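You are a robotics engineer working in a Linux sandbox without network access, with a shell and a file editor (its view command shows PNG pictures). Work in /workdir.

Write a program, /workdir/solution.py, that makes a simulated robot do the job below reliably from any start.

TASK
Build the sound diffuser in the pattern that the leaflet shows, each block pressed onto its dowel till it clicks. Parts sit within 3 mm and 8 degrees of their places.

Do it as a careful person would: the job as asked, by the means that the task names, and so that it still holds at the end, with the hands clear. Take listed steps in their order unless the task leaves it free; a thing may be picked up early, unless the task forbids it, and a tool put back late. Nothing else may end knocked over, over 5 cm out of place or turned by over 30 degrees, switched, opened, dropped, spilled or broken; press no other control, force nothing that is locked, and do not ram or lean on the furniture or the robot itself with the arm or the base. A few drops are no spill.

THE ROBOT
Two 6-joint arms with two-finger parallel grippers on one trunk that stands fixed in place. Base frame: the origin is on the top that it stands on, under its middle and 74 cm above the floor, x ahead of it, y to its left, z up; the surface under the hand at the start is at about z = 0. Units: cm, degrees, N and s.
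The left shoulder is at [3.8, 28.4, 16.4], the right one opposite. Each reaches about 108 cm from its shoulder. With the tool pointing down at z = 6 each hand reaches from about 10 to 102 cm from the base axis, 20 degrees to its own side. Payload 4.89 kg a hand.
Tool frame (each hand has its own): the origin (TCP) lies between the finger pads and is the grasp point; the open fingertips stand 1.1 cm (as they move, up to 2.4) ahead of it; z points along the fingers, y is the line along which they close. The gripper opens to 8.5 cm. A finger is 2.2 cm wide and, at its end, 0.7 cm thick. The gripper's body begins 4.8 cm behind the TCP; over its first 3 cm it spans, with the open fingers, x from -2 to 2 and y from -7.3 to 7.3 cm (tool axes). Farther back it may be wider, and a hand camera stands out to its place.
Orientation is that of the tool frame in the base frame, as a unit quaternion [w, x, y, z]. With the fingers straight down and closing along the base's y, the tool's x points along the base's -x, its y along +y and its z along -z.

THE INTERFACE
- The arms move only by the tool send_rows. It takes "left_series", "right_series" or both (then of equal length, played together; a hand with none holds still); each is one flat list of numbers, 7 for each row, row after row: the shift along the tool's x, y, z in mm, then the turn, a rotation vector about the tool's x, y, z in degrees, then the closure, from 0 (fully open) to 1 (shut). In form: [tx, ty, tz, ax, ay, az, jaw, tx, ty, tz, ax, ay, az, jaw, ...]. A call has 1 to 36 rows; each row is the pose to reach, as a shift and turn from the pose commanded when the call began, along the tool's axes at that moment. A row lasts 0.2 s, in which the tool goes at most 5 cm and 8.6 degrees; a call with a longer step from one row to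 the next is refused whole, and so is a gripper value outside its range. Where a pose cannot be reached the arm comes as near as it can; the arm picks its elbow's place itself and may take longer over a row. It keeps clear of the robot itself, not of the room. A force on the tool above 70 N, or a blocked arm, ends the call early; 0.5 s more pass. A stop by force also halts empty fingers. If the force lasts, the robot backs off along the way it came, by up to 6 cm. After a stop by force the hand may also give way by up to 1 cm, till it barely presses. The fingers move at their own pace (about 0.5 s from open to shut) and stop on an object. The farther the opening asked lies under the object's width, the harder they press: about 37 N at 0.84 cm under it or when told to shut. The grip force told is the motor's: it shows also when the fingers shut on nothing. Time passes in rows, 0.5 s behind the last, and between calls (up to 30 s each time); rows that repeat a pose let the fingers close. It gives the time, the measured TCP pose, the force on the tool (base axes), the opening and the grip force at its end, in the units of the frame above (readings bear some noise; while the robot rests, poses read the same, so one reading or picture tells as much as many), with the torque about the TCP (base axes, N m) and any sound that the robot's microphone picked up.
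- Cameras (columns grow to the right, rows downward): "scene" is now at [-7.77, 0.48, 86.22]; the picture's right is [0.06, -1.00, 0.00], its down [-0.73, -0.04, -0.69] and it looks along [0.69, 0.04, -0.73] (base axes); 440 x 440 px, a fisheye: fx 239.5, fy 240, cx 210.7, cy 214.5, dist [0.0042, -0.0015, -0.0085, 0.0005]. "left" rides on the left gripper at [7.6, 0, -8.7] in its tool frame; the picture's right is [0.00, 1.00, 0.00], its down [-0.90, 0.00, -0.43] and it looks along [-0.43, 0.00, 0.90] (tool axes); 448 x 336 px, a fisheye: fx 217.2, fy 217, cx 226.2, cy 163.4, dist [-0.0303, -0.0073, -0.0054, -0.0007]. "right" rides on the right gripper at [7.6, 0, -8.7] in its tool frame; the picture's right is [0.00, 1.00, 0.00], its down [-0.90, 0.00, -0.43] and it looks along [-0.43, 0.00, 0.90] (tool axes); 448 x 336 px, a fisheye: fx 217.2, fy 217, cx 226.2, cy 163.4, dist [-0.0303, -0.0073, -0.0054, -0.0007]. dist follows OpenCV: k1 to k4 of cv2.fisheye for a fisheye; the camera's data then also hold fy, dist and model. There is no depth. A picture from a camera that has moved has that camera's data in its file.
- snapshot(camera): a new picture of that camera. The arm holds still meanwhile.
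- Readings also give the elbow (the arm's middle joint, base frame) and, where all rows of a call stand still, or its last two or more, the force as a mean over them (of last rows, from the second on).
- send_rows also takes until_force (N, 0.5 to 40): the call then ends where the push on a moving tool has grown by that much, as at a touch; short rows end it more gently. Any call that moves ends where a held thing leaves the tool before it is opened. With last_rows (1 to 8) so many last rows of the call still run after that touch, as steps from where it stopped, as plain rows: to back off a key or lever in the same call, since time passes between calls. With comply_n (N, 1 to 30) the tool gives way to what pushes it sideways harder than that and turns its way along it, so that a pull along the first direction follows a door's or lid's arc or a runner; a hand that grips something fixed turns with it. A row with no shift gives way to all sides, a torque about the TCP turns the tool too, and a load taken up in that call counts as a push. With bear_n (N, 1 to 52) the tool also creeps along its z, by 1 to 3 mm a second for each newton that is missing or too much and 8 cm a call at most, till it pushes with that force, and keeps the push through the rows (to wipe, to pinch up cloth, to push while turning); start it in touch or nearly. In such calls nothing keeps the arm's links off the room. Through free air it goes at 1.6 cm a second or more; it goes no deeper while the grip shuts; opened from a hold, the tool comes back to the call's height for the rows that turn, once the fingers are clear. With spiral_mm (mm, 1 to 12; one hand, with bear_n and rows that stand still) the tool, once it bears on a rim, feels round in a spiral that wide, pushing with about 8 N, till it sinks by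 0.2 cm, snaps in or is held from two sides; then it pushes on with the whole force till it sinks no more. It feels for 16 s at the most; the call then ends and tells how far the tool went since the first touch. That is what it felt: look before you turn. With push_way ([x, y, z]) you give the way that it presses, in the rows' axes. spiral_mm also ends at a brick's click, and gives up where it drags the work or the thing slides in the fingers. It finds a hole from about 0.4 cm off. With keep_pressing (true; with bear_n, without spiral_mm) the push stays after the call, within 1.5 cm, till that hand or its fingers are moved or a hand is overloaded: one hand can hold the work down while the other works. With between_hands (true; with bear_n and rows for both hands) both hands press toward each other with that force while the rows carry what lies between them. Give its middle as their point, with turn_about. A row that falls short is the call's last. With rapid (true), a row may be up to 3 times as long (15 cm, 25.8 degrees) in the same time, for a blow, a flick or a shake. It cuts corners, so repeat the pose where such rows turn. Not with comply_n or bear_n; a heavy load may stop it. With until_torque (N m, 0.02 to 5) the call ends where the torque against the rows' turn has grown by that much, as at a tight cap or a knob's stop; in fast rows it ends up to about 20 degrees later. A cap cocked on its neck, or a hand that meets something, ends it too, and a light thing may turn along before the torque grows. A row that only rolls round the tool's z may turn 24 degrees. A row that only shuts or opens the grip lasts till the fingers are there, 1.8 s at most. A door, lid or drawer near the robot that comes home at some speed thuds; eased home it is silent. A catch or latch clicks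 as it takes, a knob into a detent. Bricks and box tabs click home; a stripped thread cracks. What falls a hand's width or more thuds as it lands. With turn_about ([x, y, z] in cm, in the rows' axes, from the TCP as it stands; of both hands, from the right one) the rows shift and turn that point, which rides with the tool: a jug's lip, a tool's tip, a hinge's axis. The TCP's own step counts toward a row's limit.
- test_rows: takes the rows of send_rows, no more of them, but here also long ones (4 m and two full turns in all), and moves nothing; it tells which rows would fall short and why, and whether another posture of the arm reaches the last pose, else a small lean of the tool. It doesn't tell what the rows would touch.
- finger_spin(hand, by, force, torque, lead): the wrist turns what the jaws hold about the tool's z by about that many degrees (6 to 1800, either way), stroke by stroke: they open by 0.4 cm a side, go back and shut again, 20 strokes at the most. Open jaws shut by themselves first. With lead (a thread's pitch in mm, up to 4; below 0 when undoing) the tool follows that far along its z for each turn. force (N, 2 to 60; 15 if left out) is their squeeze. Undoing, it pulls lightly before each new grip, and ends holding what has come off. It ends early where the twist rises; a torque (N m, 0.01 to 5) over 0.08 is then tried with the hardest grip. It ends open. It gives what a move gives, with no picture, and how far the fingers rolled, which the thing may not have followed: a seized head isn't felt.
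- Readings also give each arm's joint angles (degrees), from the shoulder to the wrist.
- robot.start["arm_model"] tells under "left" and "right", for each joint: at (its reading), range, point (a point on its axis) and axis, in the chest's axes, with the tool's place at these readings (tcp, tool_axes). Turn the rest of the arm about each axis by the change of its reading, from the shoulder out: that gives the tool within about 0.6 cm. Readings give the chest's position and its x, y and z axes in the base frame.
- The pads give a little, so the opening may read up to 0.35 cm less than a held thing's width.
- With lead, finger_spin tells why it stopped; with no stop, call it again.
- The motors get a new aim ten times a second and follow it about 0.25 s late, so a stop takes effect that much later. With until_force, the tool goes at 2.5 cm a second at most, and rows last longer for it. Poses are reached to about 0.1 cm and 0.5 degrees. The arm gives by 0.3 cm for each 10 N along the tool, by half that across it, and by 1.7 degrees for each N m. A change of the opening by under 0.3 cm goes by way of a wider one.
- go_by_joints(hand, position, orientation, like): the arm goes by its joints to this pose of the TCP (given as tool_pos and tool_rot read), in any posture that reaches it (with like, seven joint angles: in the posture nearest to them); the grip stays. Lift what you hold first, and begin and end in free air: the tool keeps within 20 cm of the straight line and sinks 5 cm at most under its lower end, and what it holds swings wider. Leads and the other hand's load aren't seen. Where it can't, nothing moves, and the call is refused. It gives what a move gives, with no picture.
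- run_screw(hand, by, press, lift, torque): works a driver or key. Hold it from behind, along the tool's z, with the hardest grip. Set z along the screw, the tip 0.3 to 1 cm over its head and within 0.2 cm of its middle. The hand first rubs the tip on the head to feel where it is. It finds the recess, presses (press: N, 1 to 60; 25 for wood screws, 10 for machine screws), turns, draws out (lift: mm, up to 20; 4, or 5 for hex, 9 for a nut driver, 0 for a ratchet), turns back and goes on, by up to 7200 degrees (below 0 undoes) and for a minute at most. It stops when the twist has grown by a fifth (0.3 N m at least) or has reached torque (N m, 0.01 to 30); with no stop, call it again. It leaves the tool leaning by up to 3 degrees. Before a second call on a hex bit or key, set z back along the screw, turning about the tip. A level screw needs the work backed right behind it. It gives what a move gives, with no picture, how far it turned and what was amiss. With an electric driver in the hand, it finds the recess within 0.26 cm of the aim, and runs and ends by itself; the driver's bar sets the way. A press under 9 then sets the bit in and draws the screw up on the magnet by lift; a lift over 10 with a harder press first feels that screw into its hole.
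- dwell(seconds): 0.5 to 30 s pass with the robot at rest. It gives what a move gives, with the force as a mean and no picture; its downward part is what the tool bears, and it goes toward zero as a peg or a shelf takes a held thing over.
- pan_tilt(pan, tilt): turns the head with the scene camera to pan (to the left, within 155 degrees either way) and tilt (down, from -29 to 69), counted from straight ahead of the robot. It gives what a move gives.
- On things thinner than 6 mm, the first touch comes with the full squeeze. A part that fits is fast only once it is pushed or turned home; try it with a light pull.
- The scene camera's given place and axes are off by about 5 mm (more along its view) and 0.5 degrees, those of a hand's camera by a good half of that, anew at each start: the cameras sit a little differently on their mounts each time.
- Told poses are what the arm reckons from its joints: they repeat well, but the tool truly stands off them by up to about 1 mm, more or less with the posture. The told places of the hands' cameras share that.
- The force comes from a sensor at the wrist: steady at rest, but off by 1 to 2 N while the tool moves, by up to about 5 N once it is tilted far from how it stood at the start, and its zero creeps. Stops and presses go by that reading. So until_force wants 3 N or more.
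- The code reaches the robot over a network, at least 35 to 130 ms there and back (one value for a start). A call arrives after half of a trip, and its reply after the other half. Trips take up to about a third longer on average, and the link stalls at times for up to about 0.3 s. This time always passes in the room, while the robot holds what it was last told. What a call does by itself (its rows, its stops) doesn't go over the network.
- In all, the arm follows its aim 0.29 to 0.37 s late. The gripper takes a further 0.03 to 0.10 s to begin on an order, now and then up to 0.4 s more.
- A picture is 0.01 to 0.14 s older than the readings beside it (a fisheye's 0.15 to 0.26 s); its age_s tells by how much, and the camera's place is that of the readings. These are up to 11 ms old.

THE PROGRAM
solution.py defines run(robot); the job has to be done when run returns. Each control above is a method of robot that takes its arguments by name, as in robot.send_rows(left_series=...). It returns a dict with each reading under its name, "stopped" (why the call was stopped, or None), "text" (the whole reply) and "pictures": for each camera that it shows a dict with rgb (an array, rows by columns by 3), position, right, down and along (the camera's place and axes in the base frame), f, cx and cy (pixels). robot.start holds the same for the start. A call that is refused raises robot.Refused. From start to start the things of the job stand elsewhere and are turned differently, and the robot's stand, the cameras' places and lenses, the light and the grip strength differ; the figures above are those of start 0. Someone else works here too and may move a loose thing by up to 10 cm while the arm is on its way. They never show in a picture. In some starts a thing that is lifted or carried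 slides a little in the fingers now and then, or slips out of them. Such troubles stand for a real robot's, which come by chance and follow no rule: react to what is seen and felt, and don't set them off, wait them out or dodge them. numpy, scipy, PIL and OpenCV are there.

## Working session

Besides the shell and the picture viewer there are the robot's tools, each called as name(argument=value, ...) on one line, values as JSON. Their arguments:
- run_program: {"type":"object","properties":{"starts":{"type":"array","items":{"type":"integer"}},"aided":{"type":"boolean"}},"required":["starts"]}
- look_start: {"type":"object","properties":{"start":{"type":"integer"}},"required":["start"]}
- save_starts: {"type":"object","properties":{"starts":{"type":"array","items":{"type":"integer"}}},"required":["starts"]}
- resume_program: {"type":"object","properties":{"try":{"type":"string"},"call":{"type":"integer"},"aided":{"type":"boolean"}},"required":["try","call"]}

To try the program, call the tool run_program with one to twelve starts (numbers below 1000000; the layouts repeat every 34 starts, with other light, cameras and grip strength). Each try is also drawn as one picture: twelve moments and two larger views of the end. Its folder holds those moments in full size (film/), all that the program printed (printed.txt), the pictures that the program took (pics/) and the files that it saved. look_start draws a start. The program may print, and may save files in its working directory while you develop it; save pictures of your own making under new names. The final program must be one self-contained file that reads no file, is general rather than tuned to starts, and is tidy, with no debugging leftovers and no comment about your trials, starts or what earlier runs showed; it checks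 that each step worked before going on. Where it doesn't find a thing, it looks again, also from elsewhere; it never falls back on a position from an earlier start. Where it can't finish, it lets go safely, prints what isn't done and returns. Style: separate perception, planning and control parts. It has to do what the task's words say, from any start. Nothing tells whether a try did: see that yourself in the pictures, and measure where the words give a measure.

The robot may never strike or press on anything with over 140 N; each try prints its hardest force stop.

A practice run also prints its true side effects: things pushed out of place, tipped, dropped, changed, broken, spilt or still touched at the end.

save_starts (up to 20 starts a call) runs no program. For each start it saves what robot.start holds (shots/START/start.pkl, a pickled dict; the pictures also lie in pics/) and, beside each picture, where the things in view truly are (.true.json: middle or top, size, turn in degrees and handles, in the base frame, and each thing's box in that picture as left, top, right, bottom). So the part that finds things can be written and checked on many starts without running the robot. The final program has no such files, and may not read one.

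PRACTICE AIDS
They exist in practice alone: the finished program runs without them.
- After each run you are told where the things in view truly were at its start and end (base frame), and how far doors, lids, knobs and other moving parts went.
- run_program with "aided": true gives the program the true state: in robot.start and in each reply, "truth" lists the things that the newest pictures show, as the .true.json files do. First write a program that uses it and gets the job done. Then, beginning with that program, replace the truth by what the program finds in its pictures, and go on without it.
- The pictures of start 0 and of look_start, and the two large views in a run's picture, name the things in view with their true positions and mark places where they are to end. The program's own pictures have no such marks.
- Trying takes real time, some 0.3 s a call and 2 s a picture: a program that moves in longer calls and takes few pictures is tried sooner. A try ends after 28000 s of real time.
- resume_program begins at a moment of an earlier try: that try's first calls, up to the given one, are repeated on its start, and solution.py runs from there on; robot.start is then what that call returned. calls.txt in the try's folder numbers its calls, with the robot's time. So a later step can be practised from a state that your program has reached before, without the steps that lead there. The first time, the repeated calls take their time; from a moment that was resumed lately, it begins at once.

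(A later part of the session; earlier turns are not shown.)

run_program(starts=[659,660,661,662,663,664,665,667,668,669,671,672])

```text
start 659: the program ran to its end; ended at 725 s after 370 calls; force stops 0; side effects: none; picture: runs/057_start659/film.png
truly, at the start (base frame, cm): diffuser frame middle [32.9, 4.1, 1.6], turned 169.0 degrees; diffuser block middle [57.3, 40.4, 1.5], turned 169.0 degrees; diffuser block middle [57.4, -24.1, 1.5], turned -158.0 degrees; diffuser block middle [38.2, 22.6, 2.6], turned 131.0 degrees; diffuser block middle [28.4, -37.5, 3.9], turned -104.0 degrees; diffuser block middle [45.0, 29.2, 5.1], turned -134.0 degrees; diffuser block middle [49.1, -43.3, 2.3], turned -161.0 degrees; diffuser block middle [47.2, 52.3, 2.3], turned -95.0 degrees; diffuser block middle [49.7, -3.8, 2.8], turned -169.0 degrees; diffuser block middle [22.9, 40.2, 3.9], turned 160.0 degrees; diffuser block middle [37.9, -34.7, 6.4], turned -175.0 degrees; diffuser block middle [23.0, 25.6, 6.4], turned -122.0 degrees; diffuser block middle [47.9, -19.4, 6.4], turned -153.0 degrees; diffuser leaflet middle [68.1, 5.0, 13.3], turned -90.0 degrees; block board middle [37.5, -24.6, 0.6], turned -87.0 degrees; block board middle [34.3, 36.6, 0.6], turned -105.0 degrees
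truly, at the end (base frame, cm): diffuser frame middle [32.7, 4.1, 1.6], turned 169.0 degrees; diffuser block middle [35.3, 5.2, 3.5], turned 169.0 degrees; diffuser block middle [29.8, 1.4, 3.5], turned -101.0 degrees; diffuser block middle [40.8, 8.9, 3.5], turned 79.0 degrees; diffuser block middle [39.1, -0.3, 4.8], turned -101.0 degrees; diffuser block middle [36.2, 9.8, 6.0], turned 170.0 degrees; diffuser block middle [30.7, 6.1, 6.0], turned 169.0 degrees; diffuser block middle [25.2, 2.3, 6.0], turned -101.0 degrees; diffuser block middle [26.1, 6.9, 4.8], turned -11.0 degrees; diffuser block middle [31.6, 10.7, 4.8], turned 169.0 degrees; diffuser block middle [39.9, 4.3, 7.3], turned -100.0 degrees; diffuser block middle [34.4, 0.6, 7.3], turned 169.0 degrees; diffuser block middle [27.0, 11.6, 7.3], turned -101.0 degrees; film viewer take-up reel middle [31.2, -67.9, 26.0], turned to 0.0 degrees (shut 0.0, open 360.0)
truly, parts that move: film viewer take-up reel turns from 0 (shut) to 360 (open) degrees: 0 at the start, 0 to 0 on the way, 0 at the end
Trying again: the orange block wasn't grasped
All twelve blocks have clicked home.

start 660: the program ran to its end; ended at 652 s after 328 calls; force stops 0; side effects: none; picture: runs/057_start660/film.png
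truly, at the start (base frame, cm): diffuser frame middle [36.9, -16.2, 1.6], turned -178.0 degrees; diffuser block middle [23.4, 14.7, 2.6], turned 162.0 degrees; diffuser block middle [34.2, -34.6, 2.6], turned 33.0 degrees; diffuser block middle [44.4, 26.9, 2.6], turned 12.0 degrees; diffuser block middle [18.6, -28.3, 2.8], turned 65.0 degrees; diffuser block middle [32.1, 11.6, 5.1], turned -33.0 degrees; diffuser block middle [57.7, -51.9, 4.0], turned -27.0 degrees; diffuser block middle [57.5, 26.7, 4.0], turned -114.0 degrees; diffuser block middle [43.0, -62.1, 2.3], turned 19.0 degrees; diffuser block middle [38.3, 2.0, 3.5], turned 125.0 degrees; diffuser block middle [47.1, -31.4, 6.4], turned -161.0 degrees; diffuser block middle [23.7, 25.5, 6.4], turned -26.0 degrees; diffuser block middle [36.7, -49.4, 6.4], turned 10.0 degrees; diffuser leaflet middle [65.6, -24.5, 13.3], turned -91.0 degrees; block board middle [38.5, -43.5, 0.6], turned -90.0 degrees; block board middle [37.6, 17.4, 0.6], turned -90.0 degrees
truly, at the end (base frame, cm): diffuser frame middle [36.8, -16.2, 1.6], turned -178.0 degrees; diffuser block middle [43.6, -9.7, 3.5], turned -178.0 degrees; diffuser block middle [34.6, -19.4, 3.5], turned -88.0 degrees; diffuser block middle [39.1, -14.5, 3.5], turned 1.0 degrees; diffuser block middle [29.7, -14.8, 4.8], turned 2.0 degrees; diffuser block middle [29.9, -19.5, 6.0], turned -178.0 degrees; diffuser block middle [34.4, -14.7, 6.0], turned 2.0 degrees; diffuser block middle [38.9, -9.8, 6.0], turned -178.0 degrees; diffuser block middle [43.9, -19.0, 4.8], turned 2.0 degrees; diffuser block middle [34.2, -10.0, 4.8], turned 92.0 degrees; diffuser block middle [43.8, -14.3, 7.3], turned -178.0 degrees; diffuser block middle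 [29.5, -10.1, 7.3], turned 2.0 degrees; diffuser block middle [39.3, -19.2, 7.3], turned 2.0 degrees
truly, parts that move: film viewer take-up reel turns from 0 (shut) to 360 (open) degrees: 0 at the start, 0 to 0 on the way, 0 at the end
All twelve blocks have clicked home.

start 661: the program ran to its end; ended at 711 s after 362 calls; force stops 0; side effects: none; picture: runs/057_start661/film.png
truly, at the start (base frame, cm): diffuser frame middle [31.4, -0.7, 1.6], turned -111.0 degrees; diffuser block middle [20.8, 19.9, 2.1], turned 15.0 degrees; diffuser block middle [50.4, -6.7, 1.5], turned 179.0 degrees; diffuser block middle [31.5, 36.9, 2.6], turned -151.0 degrees; diffuser block middle [25.9, -32.7, 3.9], turned -48.0 degrees; diffuser block middle [62.0, 30.5, 2.3], turned -99.0 degrees; diffuser block middle [32.5, -41.4, 5.1], turned 40.0 degrees; diffuser block middle [40.8, 35.2, 5.1], turned -150.0 degrees; diffuser block middle [36.1, -33.4, 3.9], turned 157.0 degrees; diffuser block middle [30.2, 23.7, 3.9], turned 77.0 degrees; diffuser block middle [57.6, -28.8, 5.3], turned -66.0 degrees; diffuser block middle [14.8, 29.9, 2.3], turned 96.0 degrees; diffuser block middle [48.4, -22.7, 6.4], turned 137.0 degrees; diffuser leaflet middle [67.1, -1.2, 13.3], turned -90.0 degrees; block board middle [38.5, 32.5, 0.6], turned -90.0 degrees; block board middle [38.1, -30.6, 0.6], turned -91.0 degrees
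truly, at the end (base frame, cm): diffuser frame middle [31.2, -0.9, 1.6], turned -111.0 degrees; diffuser block middle [33.3, -4.2, 3.5], turned -21.0 degrees; diffuser block middle [30.6, 1.9, 3.5], turned -111.0 degrees; diffuser block middle [27.9, 8.0, 3.5], turned 159.0 degrees; diffuser block middle [27.2, -6.9, 4.8], turned -111.0 degrees; diffuser block middle [28.9, -2.5, 6.0], turned -111.0 degrees; diffuser block middle [31.6, -8.6, 6.0], turned 69.0 degrees; diffuser block middle [26.2, 3.6, 6.0], turned -112.0 degrees; diffuser block middle [24.5, -0.8, 4.8], turned -111.0 degrees; diffuser block middle [36.7, 4.6, 4.8], turned 69.0 degrees; diffuser block middle [32.3, 6.3, 7.3], turned -21.0 degrees; diffuser block middle [22.8, -5.2, 7.3], turned -111.0 degrees; diffuser block middle [35.0, 0.2, 7.3], turned 159.0 degrees
truly, parts that move: film viewer take-up reel turns from 0 (shut) to 360 (open) degrees: 0 at the start, 0 to 0 on the way, 0 at the end
All twelve blocks have clicked home.

start 662: the program ran to its end; ended at 814 s after 400 calls; force stops 0; side effects: none; picture: runs/057_start662/film.png
truly, at the start (base frame, cm): diffuser frame middle [37.6, -6.6, 1.6], turned -91.0 degrees; diffuser block middle [27.6, 17.3, 2.6], turned -166.0 degrees; diffuser block middle [33.7, -29.6, 2.6], turned 96.0 degrees; diffuser block middle [19.3, 18.2, 1.5], turned 115.0 degrees; diffuser block middle [36.6, -43.2, 3.9], turned -56.0 degrees; diffuser block middle [44.2, 23.1, 5.1], turned -34.0 degrees; diffuser block middle [22.1, -17.0, 4.0], turned -20.0 degrees; diffuser block middle [46.3, 42.6, 2.3], turned -80.0 degrees; diffuser block middle [50.5, -49.3, 3.9], turned -151.0 degrees; diffuser block middle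 [20.3, 27.1, 3.3], turned 71.0 degrees; diffuser block middle [33.2, -19.6, 4.0], turned -91.0 degrees; diffuser block middle [34.3, 9.4, 6.4], turned -180.0 degrees; diffuser block middle [63.3, -31.2, 2.3], turned 13.0 degrees; block board middle [38.5, -38.5, 0.6], turned -90.0 degrees; diffuser leaflet middle [65.2, -6.4, 13.3], turned -89.0 degrees; block board middle [38.5, 22.5, 0.6], turned -90.0 degrees
truly, at the end (base frame, cm): diffuser frame middle [37.5, -6.7, 1.6], turned -91.0 degrees; diffuser block middle [31.3, 0.5, 3.5], turned -91.0 degrees; diffuser block middle [40.5, -9.1, 3.5], turned 89.0 degrees; diffuser block middle [35.9, -4.3, 3.5], turned 89.0 degrees; diffuser block middle [35.7, -13.7, 4.8], turned -91.0 degrees; diffuser block middle [40.4, -13.8, 6.0], turned -91.0 degrees; diffuser block middle [31.2, -4.2, 6.0], turned -91.0 degrees; diffuser block middle [35.8, -9.0, 6.0], turned -1.0 degrees; diffuser block middle [31.1, -8.9, 4.8], turned -1.0 degrees; diffuser block middle [40.7, 0.3, 4.8], turned 89.0 degrees; diffuser block middle [40.6, -4.4, 7.3], turned -91.0 degrees; diffuser block middle [36.0, 0.4, 7.3], turned -91.0 degrees; diffuser block middle [31.0, -13.6, 7.3], turned -1.0 degrees
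truly, parts that move: film viewer take-up reel turns from 0 (shut) to 360 (open) degrees: 0 at the start, 0 to 0 on the way, 0 at the end
Trying again: the orange block isn't where it was
All twelve blocks have clicked home.

start 663: the program ran to its end; ended at 763 s after 376 calls; force stops 0; side effects: none; picture: runs/057_start663/film.png
truly, at the start (base frame, cm): diffuser frame middle [33.4, 2.7, 1.6], turned -103.0 degrees; diffuser block middle [23.3, 21.2, 2.6], turned -122.0 degrees; diffuser block middle [34.8, -33.0, 2.6], turned 91.0 degrees; diffuser block middle [50.3, 45.5, 2.6], turned 121.0 degrees; diffuser block middle [27.4, -39.7, 3.9], turned -161.0 degrees; diffuser block middle [25.0, 41.6, 5.1], turned 140.0 degrees; diffuser block middle [31.2, -15.7, 5.1], turned 72.0 degrees; diffuser block middle [19.5, 32.2, 4.4], turned 25.0 degrees; diffuser block middle [23.6, -14.8, 3.9], turned 175.0 degrees; diffuser block middle [51.9, 37.2, 3.9], turned -109.0 degrees; diffuser block middle [49.4, -11.2, 5.3], turned -164.0 degrees; diffuser block middle [29.7, 53.6, 2.3], turned -156.0 degrees; diffuser block middle [38.3, -14.9, 6.4], turned 169.0 degrees; block board middle [38.5, 32.5, 0.6], turned -90.0 degrees; diffuser leaflet middle [66.7, 7.8, 13.3], turned -91.0 degrees; block board middle [38.5, -28.5, 0.6], turned -90.0 degrees
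truly, at the end (base frame, cm): diffuser frame middle [33.1, 2.4, 1.6], turned -103.0 degrees; diffuser block middle [35.7, -0.6, 3.5], turned 77.0 degrees; diffuser block middle [32.1, 5.0, 3.5], turned 167.0 degrees; diffuser block middle [28.6, 10.7, 3.5], turned -13.0 degrees; diffuser block middle [26.5, 1.5, 4.8], turned -13.0 degrees; diffuser block middle [27.5, 6.1, 6.0], turned 77.0 degrees; diffuser block middle [34.6, -5.2, 6.0], turned 77.0 degrees; diffuser block middle [31.1, 0.5, 6.0], turned -13.0 degrees; diffuser block middle [30.0, -4.1, 4.8], turned 77.0 degrees; diffuser block middle [37.7, 8.6, 4.8], turned -103.0 degrees; diffuser block middle [36.7, 4.0, 7.3], turned 167.0 degrees; diffuser block middle [25.4, -3.1, 7.3], turned -103.0 degrees; diffuser block middle [33.2, 9.6, 7.3], turned 167.0 degrees
truly, parts that move: film viewer take-up reel turns from 0 (shut) to 360 (open) degrees: 0 at the start, 0 to 0 on the way, 0 at the end
Trying again: the frame wasn't where it had been
Trying again: the left hand didn't arrive: stopped in row 16 (left hand): the held thing left the tool; the commanded pose is now the measured one
The black block has slipped out of the left hand.
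All twelve blocks have clicked home.

start 664: the program ran to its end; ended at 769 s after 379 calls; force stops 0; side effects: none; picture: runs/057_start664/film.png
truly, at the start (base frame, cm): diffuser frame middle [31.1, 5.3, 1.6], turned 87.0 degrees; diffuser block middle [30.6, 40.0, 2.6], turned -170.0 degrees; diffuser block middle [50.7, -14.9, 2.6], turned -174.0 degrees; diffuser block middle [19.7, 27.5, 1.5], turned 54.0 degrees; diffuser block middle [42.5, -29.3, 3.9], turned 98.0 degrees; diffuser block middle [42.3, 24.7, 5.1], turned 39.0 degrees; diffuser block middle [45.7, -2.9, 4.0], turned 112.0 degrees; diffuser block middle [46.4, 55.6, 2.3], turned -33.0 degrees; diffuser block middle [20.9, -23.0, 3.4], turned 9.0 degrees; diffuser block middle [49.1, 14.3, 2.8], turned -173.0 degrees; diffuser block middle [15.2, -31.3, 2.3], turned 170.0 degrees; diffuser block middle [23.0, 45.3, 6.4], turned 143.0 degrees; diffuser block middle [57.1, -22.8, 5.3], turned 0.0 degrees; block board middle [38.5, -23.5, 0.6], turned -90.0 degrees; diffuser leaflet middle [65.8, 7.6, 13.3], turned -89.0 degrees; block board middle [38.2, 36.9, 0.6], turned -89.0 degrees
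truly, at the end (base frame, cm): diffuser frame middle [31.1, 5.2, 1.6], turned 87.0 degrees; diffuser block middle [32.5, 2.8, 3.5], turned 87.0 degrees; diffuser block middle [37.0, -2.1, 3.5], turned 87.0 degrees; diffuser block middle [28.1, 7.7, 3.5], turned 88.0 degrees; diffuser block middle [27.6, -1.7, 4.8], turned 88.0 degrees; diffuser block middle [28.3, 12.4, 6.0], turned -93.0 degrees; diffuser block middle [37.2, 2.6, 6.0], turned 88.0 degrees; diffuser block middle [32.8, 7.5, 6.0], turned -3.0 degrees; diffuser block middle [33.0, 12.2, 4.8], turned 177.0 degrees; diffuser block middle [37.5, 7.3, 4.8], turned -93.0 degrees; diffuser block middle [27.8, 3.0, 7.3], turned 178.0 degrees; diffuser block middle [37.7, 12.0, 7.3], turned 87.0 degrees; diffuser block middle [32.3, -1.9, 7.3], turned -93.0 degrees
truly, parts that move: film viewer take-up reel turns from 0 (shut) to 360 (open) degrees: 0 at the start, 0 to 0 on the way, 0 at the end
Trying again: the cream block isn't where it was
All twelve blocks have clicked home.

start 665: the program ran to its end; ended at 673 s after 328 calls; force stops 0; side effects: none; picture: runs/057_start665/film.png
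truly, at the start (base frame, cm): diffuser frame middle [28.9, -4.2, 1.6], turned 25.0 degrees; diffuser block middle [19.3, 14.5, 1.5], turned -158.0 degrees; diffuser block middle [23.0, -24.0, 2.6], turned -118.0 degrees; diffuser block middle [56.5, 31.9, 2.1], turned -56.0 degrees; diffuser block middle [32.5, -42.0, 3.9], turned 91.0 degrees; diffuser block middle [39.3, 14.0, 5.1], turned -143.0 degrees; diffuser block middle [28.1, -33.0, 5.1], turned -53.0 degrees; diffuser block middle [49.0, 19.4, 5.1], turned 36.0 degrees; diffuser block middle [39.6, -51.1, 3.3], turned -76.0 degrees; diffuser block middle [37.8, 41.4, 3.9], turned -150.0 degrees; diffuser block middle [45.5, -31.7, 6.4], turned -10.0 degrees; diffuser block middle [29.9, 48.0, 2.3], turned -12.0 degrees; diffuser block middle [43.4, -40.5, 6.4], turned 35.0 degrees; diffuser leaflet middle [66.8, -7.5, 13.3], turned -88.0 degrees; block board middle [38.5, 27.5, 0.6], turned -90.0 degrees; block board middle [37.0, -34.6, 0.6], turned -90.0 degrees
truly, at the end (base frame, cm): diffuser frame middle [28.8, -4.3, 1.6], turned 26.0 degrees; diffuser block middle [25.2, -13.0, 3.5], turned 116.0 degrees; diffuser block middle [27.3, -6.7, 3.5], turned -154.0 degrees; diffuser block middle [29.5, -0.4, 3.5], turned -64.0 degrees; diffuser block middle [21.1, -4.6, 4.8], turned -154.0 degrees; diffuser block middle [33.7, 1.6, 6.0], turned -64.0 degrees; diffuser block middle [29.4, -11.0, 6.0], turned -64.0 degrees; diffuser block middle [31.6, -4.7, 6.0], turned 26.0 degrees; diffuser block middle [35.8, -2.6, 4.8], turned 26.0 degrees; diffuser block middle [33.6, -8.9, 4.8], turned 116.0 degrees; diffuser block middle [37.8, -6.8, 7.3], turned -64.0 degrees; diffuser block middle [23.1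, -8.8, 7.3], turned 116.0 degrees; diffuser block middle [25.3, -2.5, 7.3], turned 116.0 degrees
truly, parts that move: film viewer take-up reel turns from 0 (shut) to 360 (open) degrees: 0 at the start, 0 to 0 on the way, 0 at the end
All twelve blocks have clicked home.

start 667: the program ran to its end; ended at 1526 s after 803 calls; force stops 0; side effects: none; picture: runs/057_start667/film.png
truly, at the start (base frame, cm): diffuser frame middle [35.9, 1.6, 1.6], turned -170.0 degrees; diffuser block middle [30.7, 45.8, 2.6], turned -51.0 degrees; diffuser block middle [28.2, -29.8, 2.6], turned 91.0 degrees; diffuser block middle [19.1, 15.5, 1.5], turned 91.0 degrees; diffuser block middle [38.5, -44.9, 3.4], turned 45.0 degrees; diffuser block middle [45.5, 21.8, 5.1], turned 160.0 degrees; diffuser block middle [41.7, -18.0, 5.1], turned -76.0 degrees; diffuser block middle [20.1, 41.2, 4.0], turned 160.0 degrees; diffuser block middle [56.2, -39.4, 3.4], turned 166.0 degrees; diffuser block middle [30.3, 14.4, 2.3], turned -176.0 degrees; diffuser block middle [46.3, -26.6, 6.4], turned -56.0 degrees; diffuser block middle [48.4, 31.2, 6.4], turned 27.0 degrees; diffuser block middle [15.3, -29.1, 2.3], turned -173.0 degrees; block board middle [38.5, 32.5, 0.6], turned -90.0 degrees; diffuser leaflet middle [65.4, -1.8, 13.3], turned -90.0 degrees; block board middle [38.5, -28.5, 0.6], turned -90.0 degrees
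truly, at the end (base frame, cm): diffuser frame middle [35.7, 1.5, 1.6], turned -170.0 degrees; diffuser block middle [37.8, 3.5, 3.5], turned -80.0 degrees; diffuser block middle [41.6, 8.9, 3.5], turned 100.0 degrees; diffuser block middle [34.0, -2.0, 3.5], turned 10.0 degrees; diffuser block middle [43.2, -0.3, 4.8], turned -170.0 degrees; diffuser block middle [36.9, 8.1, 6.0], turned 101.0 degrees; diffuser block middle [29.4, -2.8, 6.0], turned -80.0 degrees; diffuser block middle [33.1, 2.6, 6.0], turned 101.0 degrees; diffuser block middle [28.5, 1.8, 4.8], turned 10.0 degrees; diffuser block middle [32.3, 7.3, 4.8], turned -79.0 degrees; diffuser block middle [42.4, 4.3, 7.3], turned -80.0 degrees; diffuser block middle [38.6, -1.1, 7.3], turned -80.0 degrees; diffuser block middle [27.7, 6.4, 7.3], turned 100.0 degrees
truly, parts that move: film viewer take-up reel turns from 0 (shut) to 360 (open) degrees: 0 at the start, 0 to 0 on the way, 0 at the end
Trying again: the cream block isn't where it was
Trying again: the cream block isn't where it was
Trying again: the cream block isn't where it was
All twelve blocks have clicked home.

start 668: the program ran to its end; ended at 759 s after 367 calls; force stops 0; side effects: none; picture: runs/057_start668/film.png
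truly, at the start (base frame, cm): diffuser frame middle [26.6, -2.5, 1.6], turned -1.0 degrees; diffuser block middle [28.4, 12.9, 2.6], turned 62.0 degrees; diffuser block middle [23.9, -32.3, 2.6], turned -149.0 degrees; diffuser block middle [22.8, 23.5, 2.6], turned -14.0 degrees; diffuser block middle [37.0, 24.4, 5.1], turned 107.0 degrees; diffuser block middle [45.4, -20.9, 4.0], turned -82.0 degrees; diffuser block middle [36.4, 13.7, 5.1], turned 42.0 degrees; diffuser block middle [38.1, -39.9, 3.9], turned 17.0 degrees; diffuser block middle [56.7, 31.6, 2.3], turned 69.0 degrees; diffuser block middle [47.2, -37.7, 6.4], turned 0.0 degrees; diffuser block middle [50.2, -10.9, 5.3], turned -58.0 degrees; diffuser block middle [40.9, -60.4, 2.3], turned 154.0 degrees; diffuser leaflet middle [66.1, -2.4, 13.3], turned -89.0 degrees; block board middle [37.1, -37.2, 0.6], turned -93.0 degrees; block board middle [36.4, 25.6, 0.6], turned -88.0 degrees
truly, at the end (base frame, cm): diffuser frame middle [26.4, -2.6, 1.6], turned -1.0 degrees; diffuser block middle [24.0, -4.2, 3.5], turned 0.0 degrees; diffuser block middle [28.8, 0.5, 3.5], turned 0.0 degrees; diffuser block middle [19.2, -8.8, 3.5], turned 89.0 degrees; diffuser block middle [33.4, -4.3, 4.8], turned 89.0 degrees; diffuser block middle [33.5, 0.4, 6.0], turned 89.0 degrees; diffuser block middle [23.9, -8.9, 6.0], turned -91.0 degrees; diffuser block middle [28.7, -4.2, 6.0], turned -1.0 degrees; diffuser block middle [28.6, -8.9, 4.8], turned 89.0 degrees; diffuser block middle [19.4, 0.6, 4.8], turned 179.0 degrees; diffuser block middle [33.3, -9.0, 7.3], turned -1.0 degrees; diffuser block middle [24.1, 0.5, 7.3], turned 0.0 degrees; diffuser block middle [19.3, -4.1, 7.3], turned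 180.0 degrees
truly, parts that move: film viewer take-up reel turns from 0 (shut) to 360 (open) degrees: 0 at the start, 0 to 0 on the way, 0 at the end; gear table second top drawer slides from 0 (shut) to 400 (open) mm: 0 at the start, 0 to 0 on the way, 0 at the end
Trying again: the right arm can't make way
Trying again: the frame wasn't where it had been
Trying again: the right hand didn't arrive: stopped in row 7 (right hand): the held thing left the tool; the commanded pose is now the measured one
The orange block has slipped out of the right hand.
All twelve blocks have clicked home.

start 669: the program ran to its end; ended at 685 s after 324 calls; force stops 0; side effects: none; picture: runs/057_start669/film.png
truly, at the start (base frame, cm): diffuser frame middle [37.0, -13.0, 1.6], turned -90.0 degrees; diffuser block middle [23.6, 20.5, 2.6], turned -119.0 degrees; diffuser block middle [50.7, -12.9, 1.5], turned -88.0 degrees; diffuser block middle [33.1, 32.4, 2.4], turned 27.0 degrees; diffuser block middle [38.8, -57.9, 3.9], turned -165.0 degrees; diffuser block middle [39.3, 17.3, 5.1], turned -123.0 degrees; diffuser block middle [22.9, -13.8, 4.0], turned 178.0 degrees; diffuser block middle [47.5, 9.4, 5.1], turned -163.0 degrees; diffuser block middle [34.5, -45.7, 3.9], turned -38.0 degrees; diffuser block middle [41.1, 30.9, 3.9], turned 102.0 degrees; diffuser block middle [63.9, 21.7, 2.3], turned -103.0 degrees; diffuser block middle [25.3, -37.5, 6.4], turned 165.0 degrees; diffuser leaflet middle [66.9, -9.1, 13.3], turned -91.0 degrees; block board middle [38.5, 17.5, 0.6], turned -90.0 degrees; block board middle [35.6, -44.7, 0.6], turned -93.0 degrees
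truly, at the end (base frame, cm): diffuser frame middle [36.8, -12.9, 1.6], turned -90.0 degrees; diffuser block middle [35.2, -10.6, 3.5], turned -180.0 degrees; diffuser block middle [30.5, -5.9, 3.5], turned 0.0 degrees; diffuser block middle [40.0, -15.3, 3.5], turned 0.0 degrees; diffuser block middle [30.6, -15.3, 4.8], turned 0.0 degrees; diffuser block middle [30.5, -10.6, 6.0], turned -90.0 degrees; diffuser block middle [40.0, -20.0, 6.0], turned -180.0 degrees; diffuser block middle [35.3, -15.3, 6.0], turned -179.0 degrees; diffuser block middle [35.3, -20.0, 4.8], turned -180.0 degrees; diffuser block middle [39.9, -5.9, 4.8], turned 90.0 degrees; diffuser block middle [39.9, -10.6, 7.3], turned -90.0 degrees; diffuser block middle [35.2, -5.9, 7.3], turned 0.0 degrees; diffuser block middle [30.6, -20.0, 7.3], turned -90.0 degrees
truly, parts that move: film viewer take-up reel turns from 0 (shut) to 360 (open) degrees: 0 at the start, 0 to 0 on the way, 0 at the end
All twelve blocks have clicked home.

start 671: the program ran to its end; ended at 1171 s after 542 calls; force stops 0; side effects: none; picture: runs/057_start671/film.png
truly, at the start (base frame, cm): diffuser frame middle [34.2, 1.6, 1.6], turned 169.0 degrees; diffuser block middle [55.3, 28.4, 2.2], turned -57.0 degrees; diffuser block middle [19.3, -36.0, 1.5], turned 2.0 degrees; diffuser block middle [26.2, 18.3, 2.6], turned 34.0 degrees; diffuser block middle [57.0, -44.2, 3.3], turned -145.0 degrees; diffuser block middle [41.2, 26.7, 5.1], turned -115.0 degrees; diffuser block middle [50.5, -13.1, 2.3], turned -117.0 degrees; diffuser block middle [56.3, 41.1, 4.5], turned 46.0 degrees; diffuser block middle [43.4, -27.6, 3.9], turned -44.0 degrees; diffuser block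 middle [19.4, 29.5, 3.3], turned -130.0 degrees; diffuser block middle [20.1, -17.5, 5.3], turned -139.0 degrees; diffuser block middle [46.2, 52.4, 2.3], turned -25.0 degrees; diffuser block middle [14.1, -26.5, 2.3], turned -33.0 degrees; diffuser leaflet middle [66.5, -12.3, 13.3], turned -87.0 degrees; block board middle [38.5, -33.5, 0.6], turned -90.0 degrees; block board middle [37.7, 30.0, 0.6], turned -89.0 degrees
truly, at the end (base frame, cm): diffuser frame middle [34.1, 1.6, 1.6], turned 169.0 degrees; diffuser block middle [36.7, 2.7, 3.5], turned -101.0 degrees; diffuser block middle [31.2, -1.0, 3.5], turned -101.0 degrees; diffuser block middle [42.3, 6.3, 3.5], turned -11.0 degrees; diffuser block middle [40.4, -2.9, 4.8], turned -101.0 degrees; diffuser block middle [26.6, -0.1, 6.0], turned 169.0 degrees; diffuser block middle [32.1, 3.6, 6.0], turned -101.0 degrees; diffuser block middle [37.7, 7.3, 6.0], turned -12.0 degrees; diffuser block middle [33.1, 8.2, 4.8], turned 79.0 degrees; diffuser block middle [27.5, 4.5, 4.8], turned -102.0 degrees; diffuser block middle [41.3, 1.7, 7.3], turned -102.0 degrees; diffuser block middle [35.8, -1.9, 7.3], turned -101.0 degrees; diffuser block middle [28.4, 9.1, 7.3], turned 168.0 degrees
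truly, parts that move: film viewer take-up reel turns from 0 (shut) to 360 (open) degrees: 0 at the start, 0 to 0 on the way, 0 at the end
Trying again: the cream block wasn't grasped
Trying again: the cream block wasn't grasped
Trying again: the cream block wasn't grasped
Trying again: the cream block wasn't grasped
Trying again: the right hand didn't arrive: stopped in row 10 (right hand): the held thing left the tool; the commanded pose is now the measured one
The cream block has slipped out of the right hand.
Trying again: the right hand didn't arrive: stopped in row 7 (right hand): the held thing left the tool; the commanded pose is now the measured one
The orange block has slipped out of the right hand.
All twelve blocks have clicked home.

start 672: the program ran to its end; ended at 893 s after 455 calls; force stops 0; side effects: none; picture: runs/057_start672/film.png
truly, at the start (base frame, cm): diffuser frame middle [34.8, 3.0, 1.6], turned 87.0 degrees; diffuser block middle [25.0, 50.2, 2.6], turned -138.0 degrees; diffuser block middle [26.0, -37.3, 2.6], turned -97.0 degrees; diffuser block middle [49.4, 16.7, 1.5], turned 109.0 degrees; diffuser block middle [37.7, -36.4, 3.9], turned -45.0 degrees; diffuser block middle [37.0, 51.1, 5.1], turned 90.0 degrees; diffuser block middle [35.5, -14.5, 5.1], turned 178.0 degrees; diffuser block middle [41.1, 56.3, 2.3], turned 130.0 degrees; diffuser block middle [17.8, -31.2, 2.3], turned -70.0 degrees; diffuser block middle [19.6, 37.0, 2.8], turned -60.0 degrees; diffuser block middle [19.0, -1.2, 5.3], turned 16.0 degrees; diffuser block middle [27.8, 19.6, 5.3], turned -88.0 degrees; diffuser block middle [37.3, -26.4, 6.4], turned -159.0 degrees; return box leaflet middle [41.9, 100.0, 13.3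], turned -90.0 degrees; block board middle [38.5, -23.5, 0.6], turned -90.0 degrees; red tape gun middle [15.9, 87.4, 2.9], turned 10.0 degrees
truly, at the end (base frame, cm): diffuser frame middle [34.7, 2.9, 1.6], turned 87.0 degrees; diffuser block middle [31.7, 5.4, 3.5], turned -3.0 degrees; diffuser block middle [36.2, 0.5, 3.5], turned -92.0 degrees; diffuser block middle [40.6, -4.4, 3.5], turned 87.0 degrees; diffuser block middle [31.2, -4.0, 4.8], turned 87.0 degrees; diffuser block middle [31.9, 10.1, 6.0], turned -93.0 degrees; diffuser block middle [40.8, 0.2, 6.0], turned 177.0 degrees; diffuser block middle [36.4, 5.2, 6.0], turned 177.0 degrees; diffuser block middle [41.1, 4.9, 4.8], turned -93.0 degrees; diffuser block middle [36.6, 9.9, 4.8], turned -93.0 degrees; diffuser block middle [41.3, 9.6, 7.3], turned 87.0 degrees; diffuser block middle [31.5, 0.7, 7.3], turned -93.0 degrees; diffuser block middle [35.9, -4.2, 7.3], turned 88.0 degrees; film viewer take-up reel middle [31.2, -67.9, 26.0], turned to 0.0 degrees (shut 0.0, open 360.0)
truly, parts that move: film viewer take-up reel turns from 0 (shut) to 360 (open) degrees: 0 at the start, 0 to 0 on the way, 0 at the end; film viewer lamp switch turns from 0 (shut) to 40 (open) degrees: -0 at the start, -0 to -0 on the way, -0 at the end
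Trying again: the left hand didn't arrive: stopped in row 15 (left hand): the held thing left the tool; the commanded pose is now the measured one
The cream block has slipped out of the left hand.
Trying again: the left hand didn't arrive: stopped in row 7 (left hand): the held thing left the tool; the commanded pose is now the measured one
The cream block has slipped out of the left hand.
The block at (0, 0) has popped off its catch.
Trying again: the right hand didn't arrive: stopped in row 8 (right hand): the held thing left the tool; the commanded pose is now the measured one
The orange block has slipped out of the right hand.
All twelve blocks have clicked home.
```

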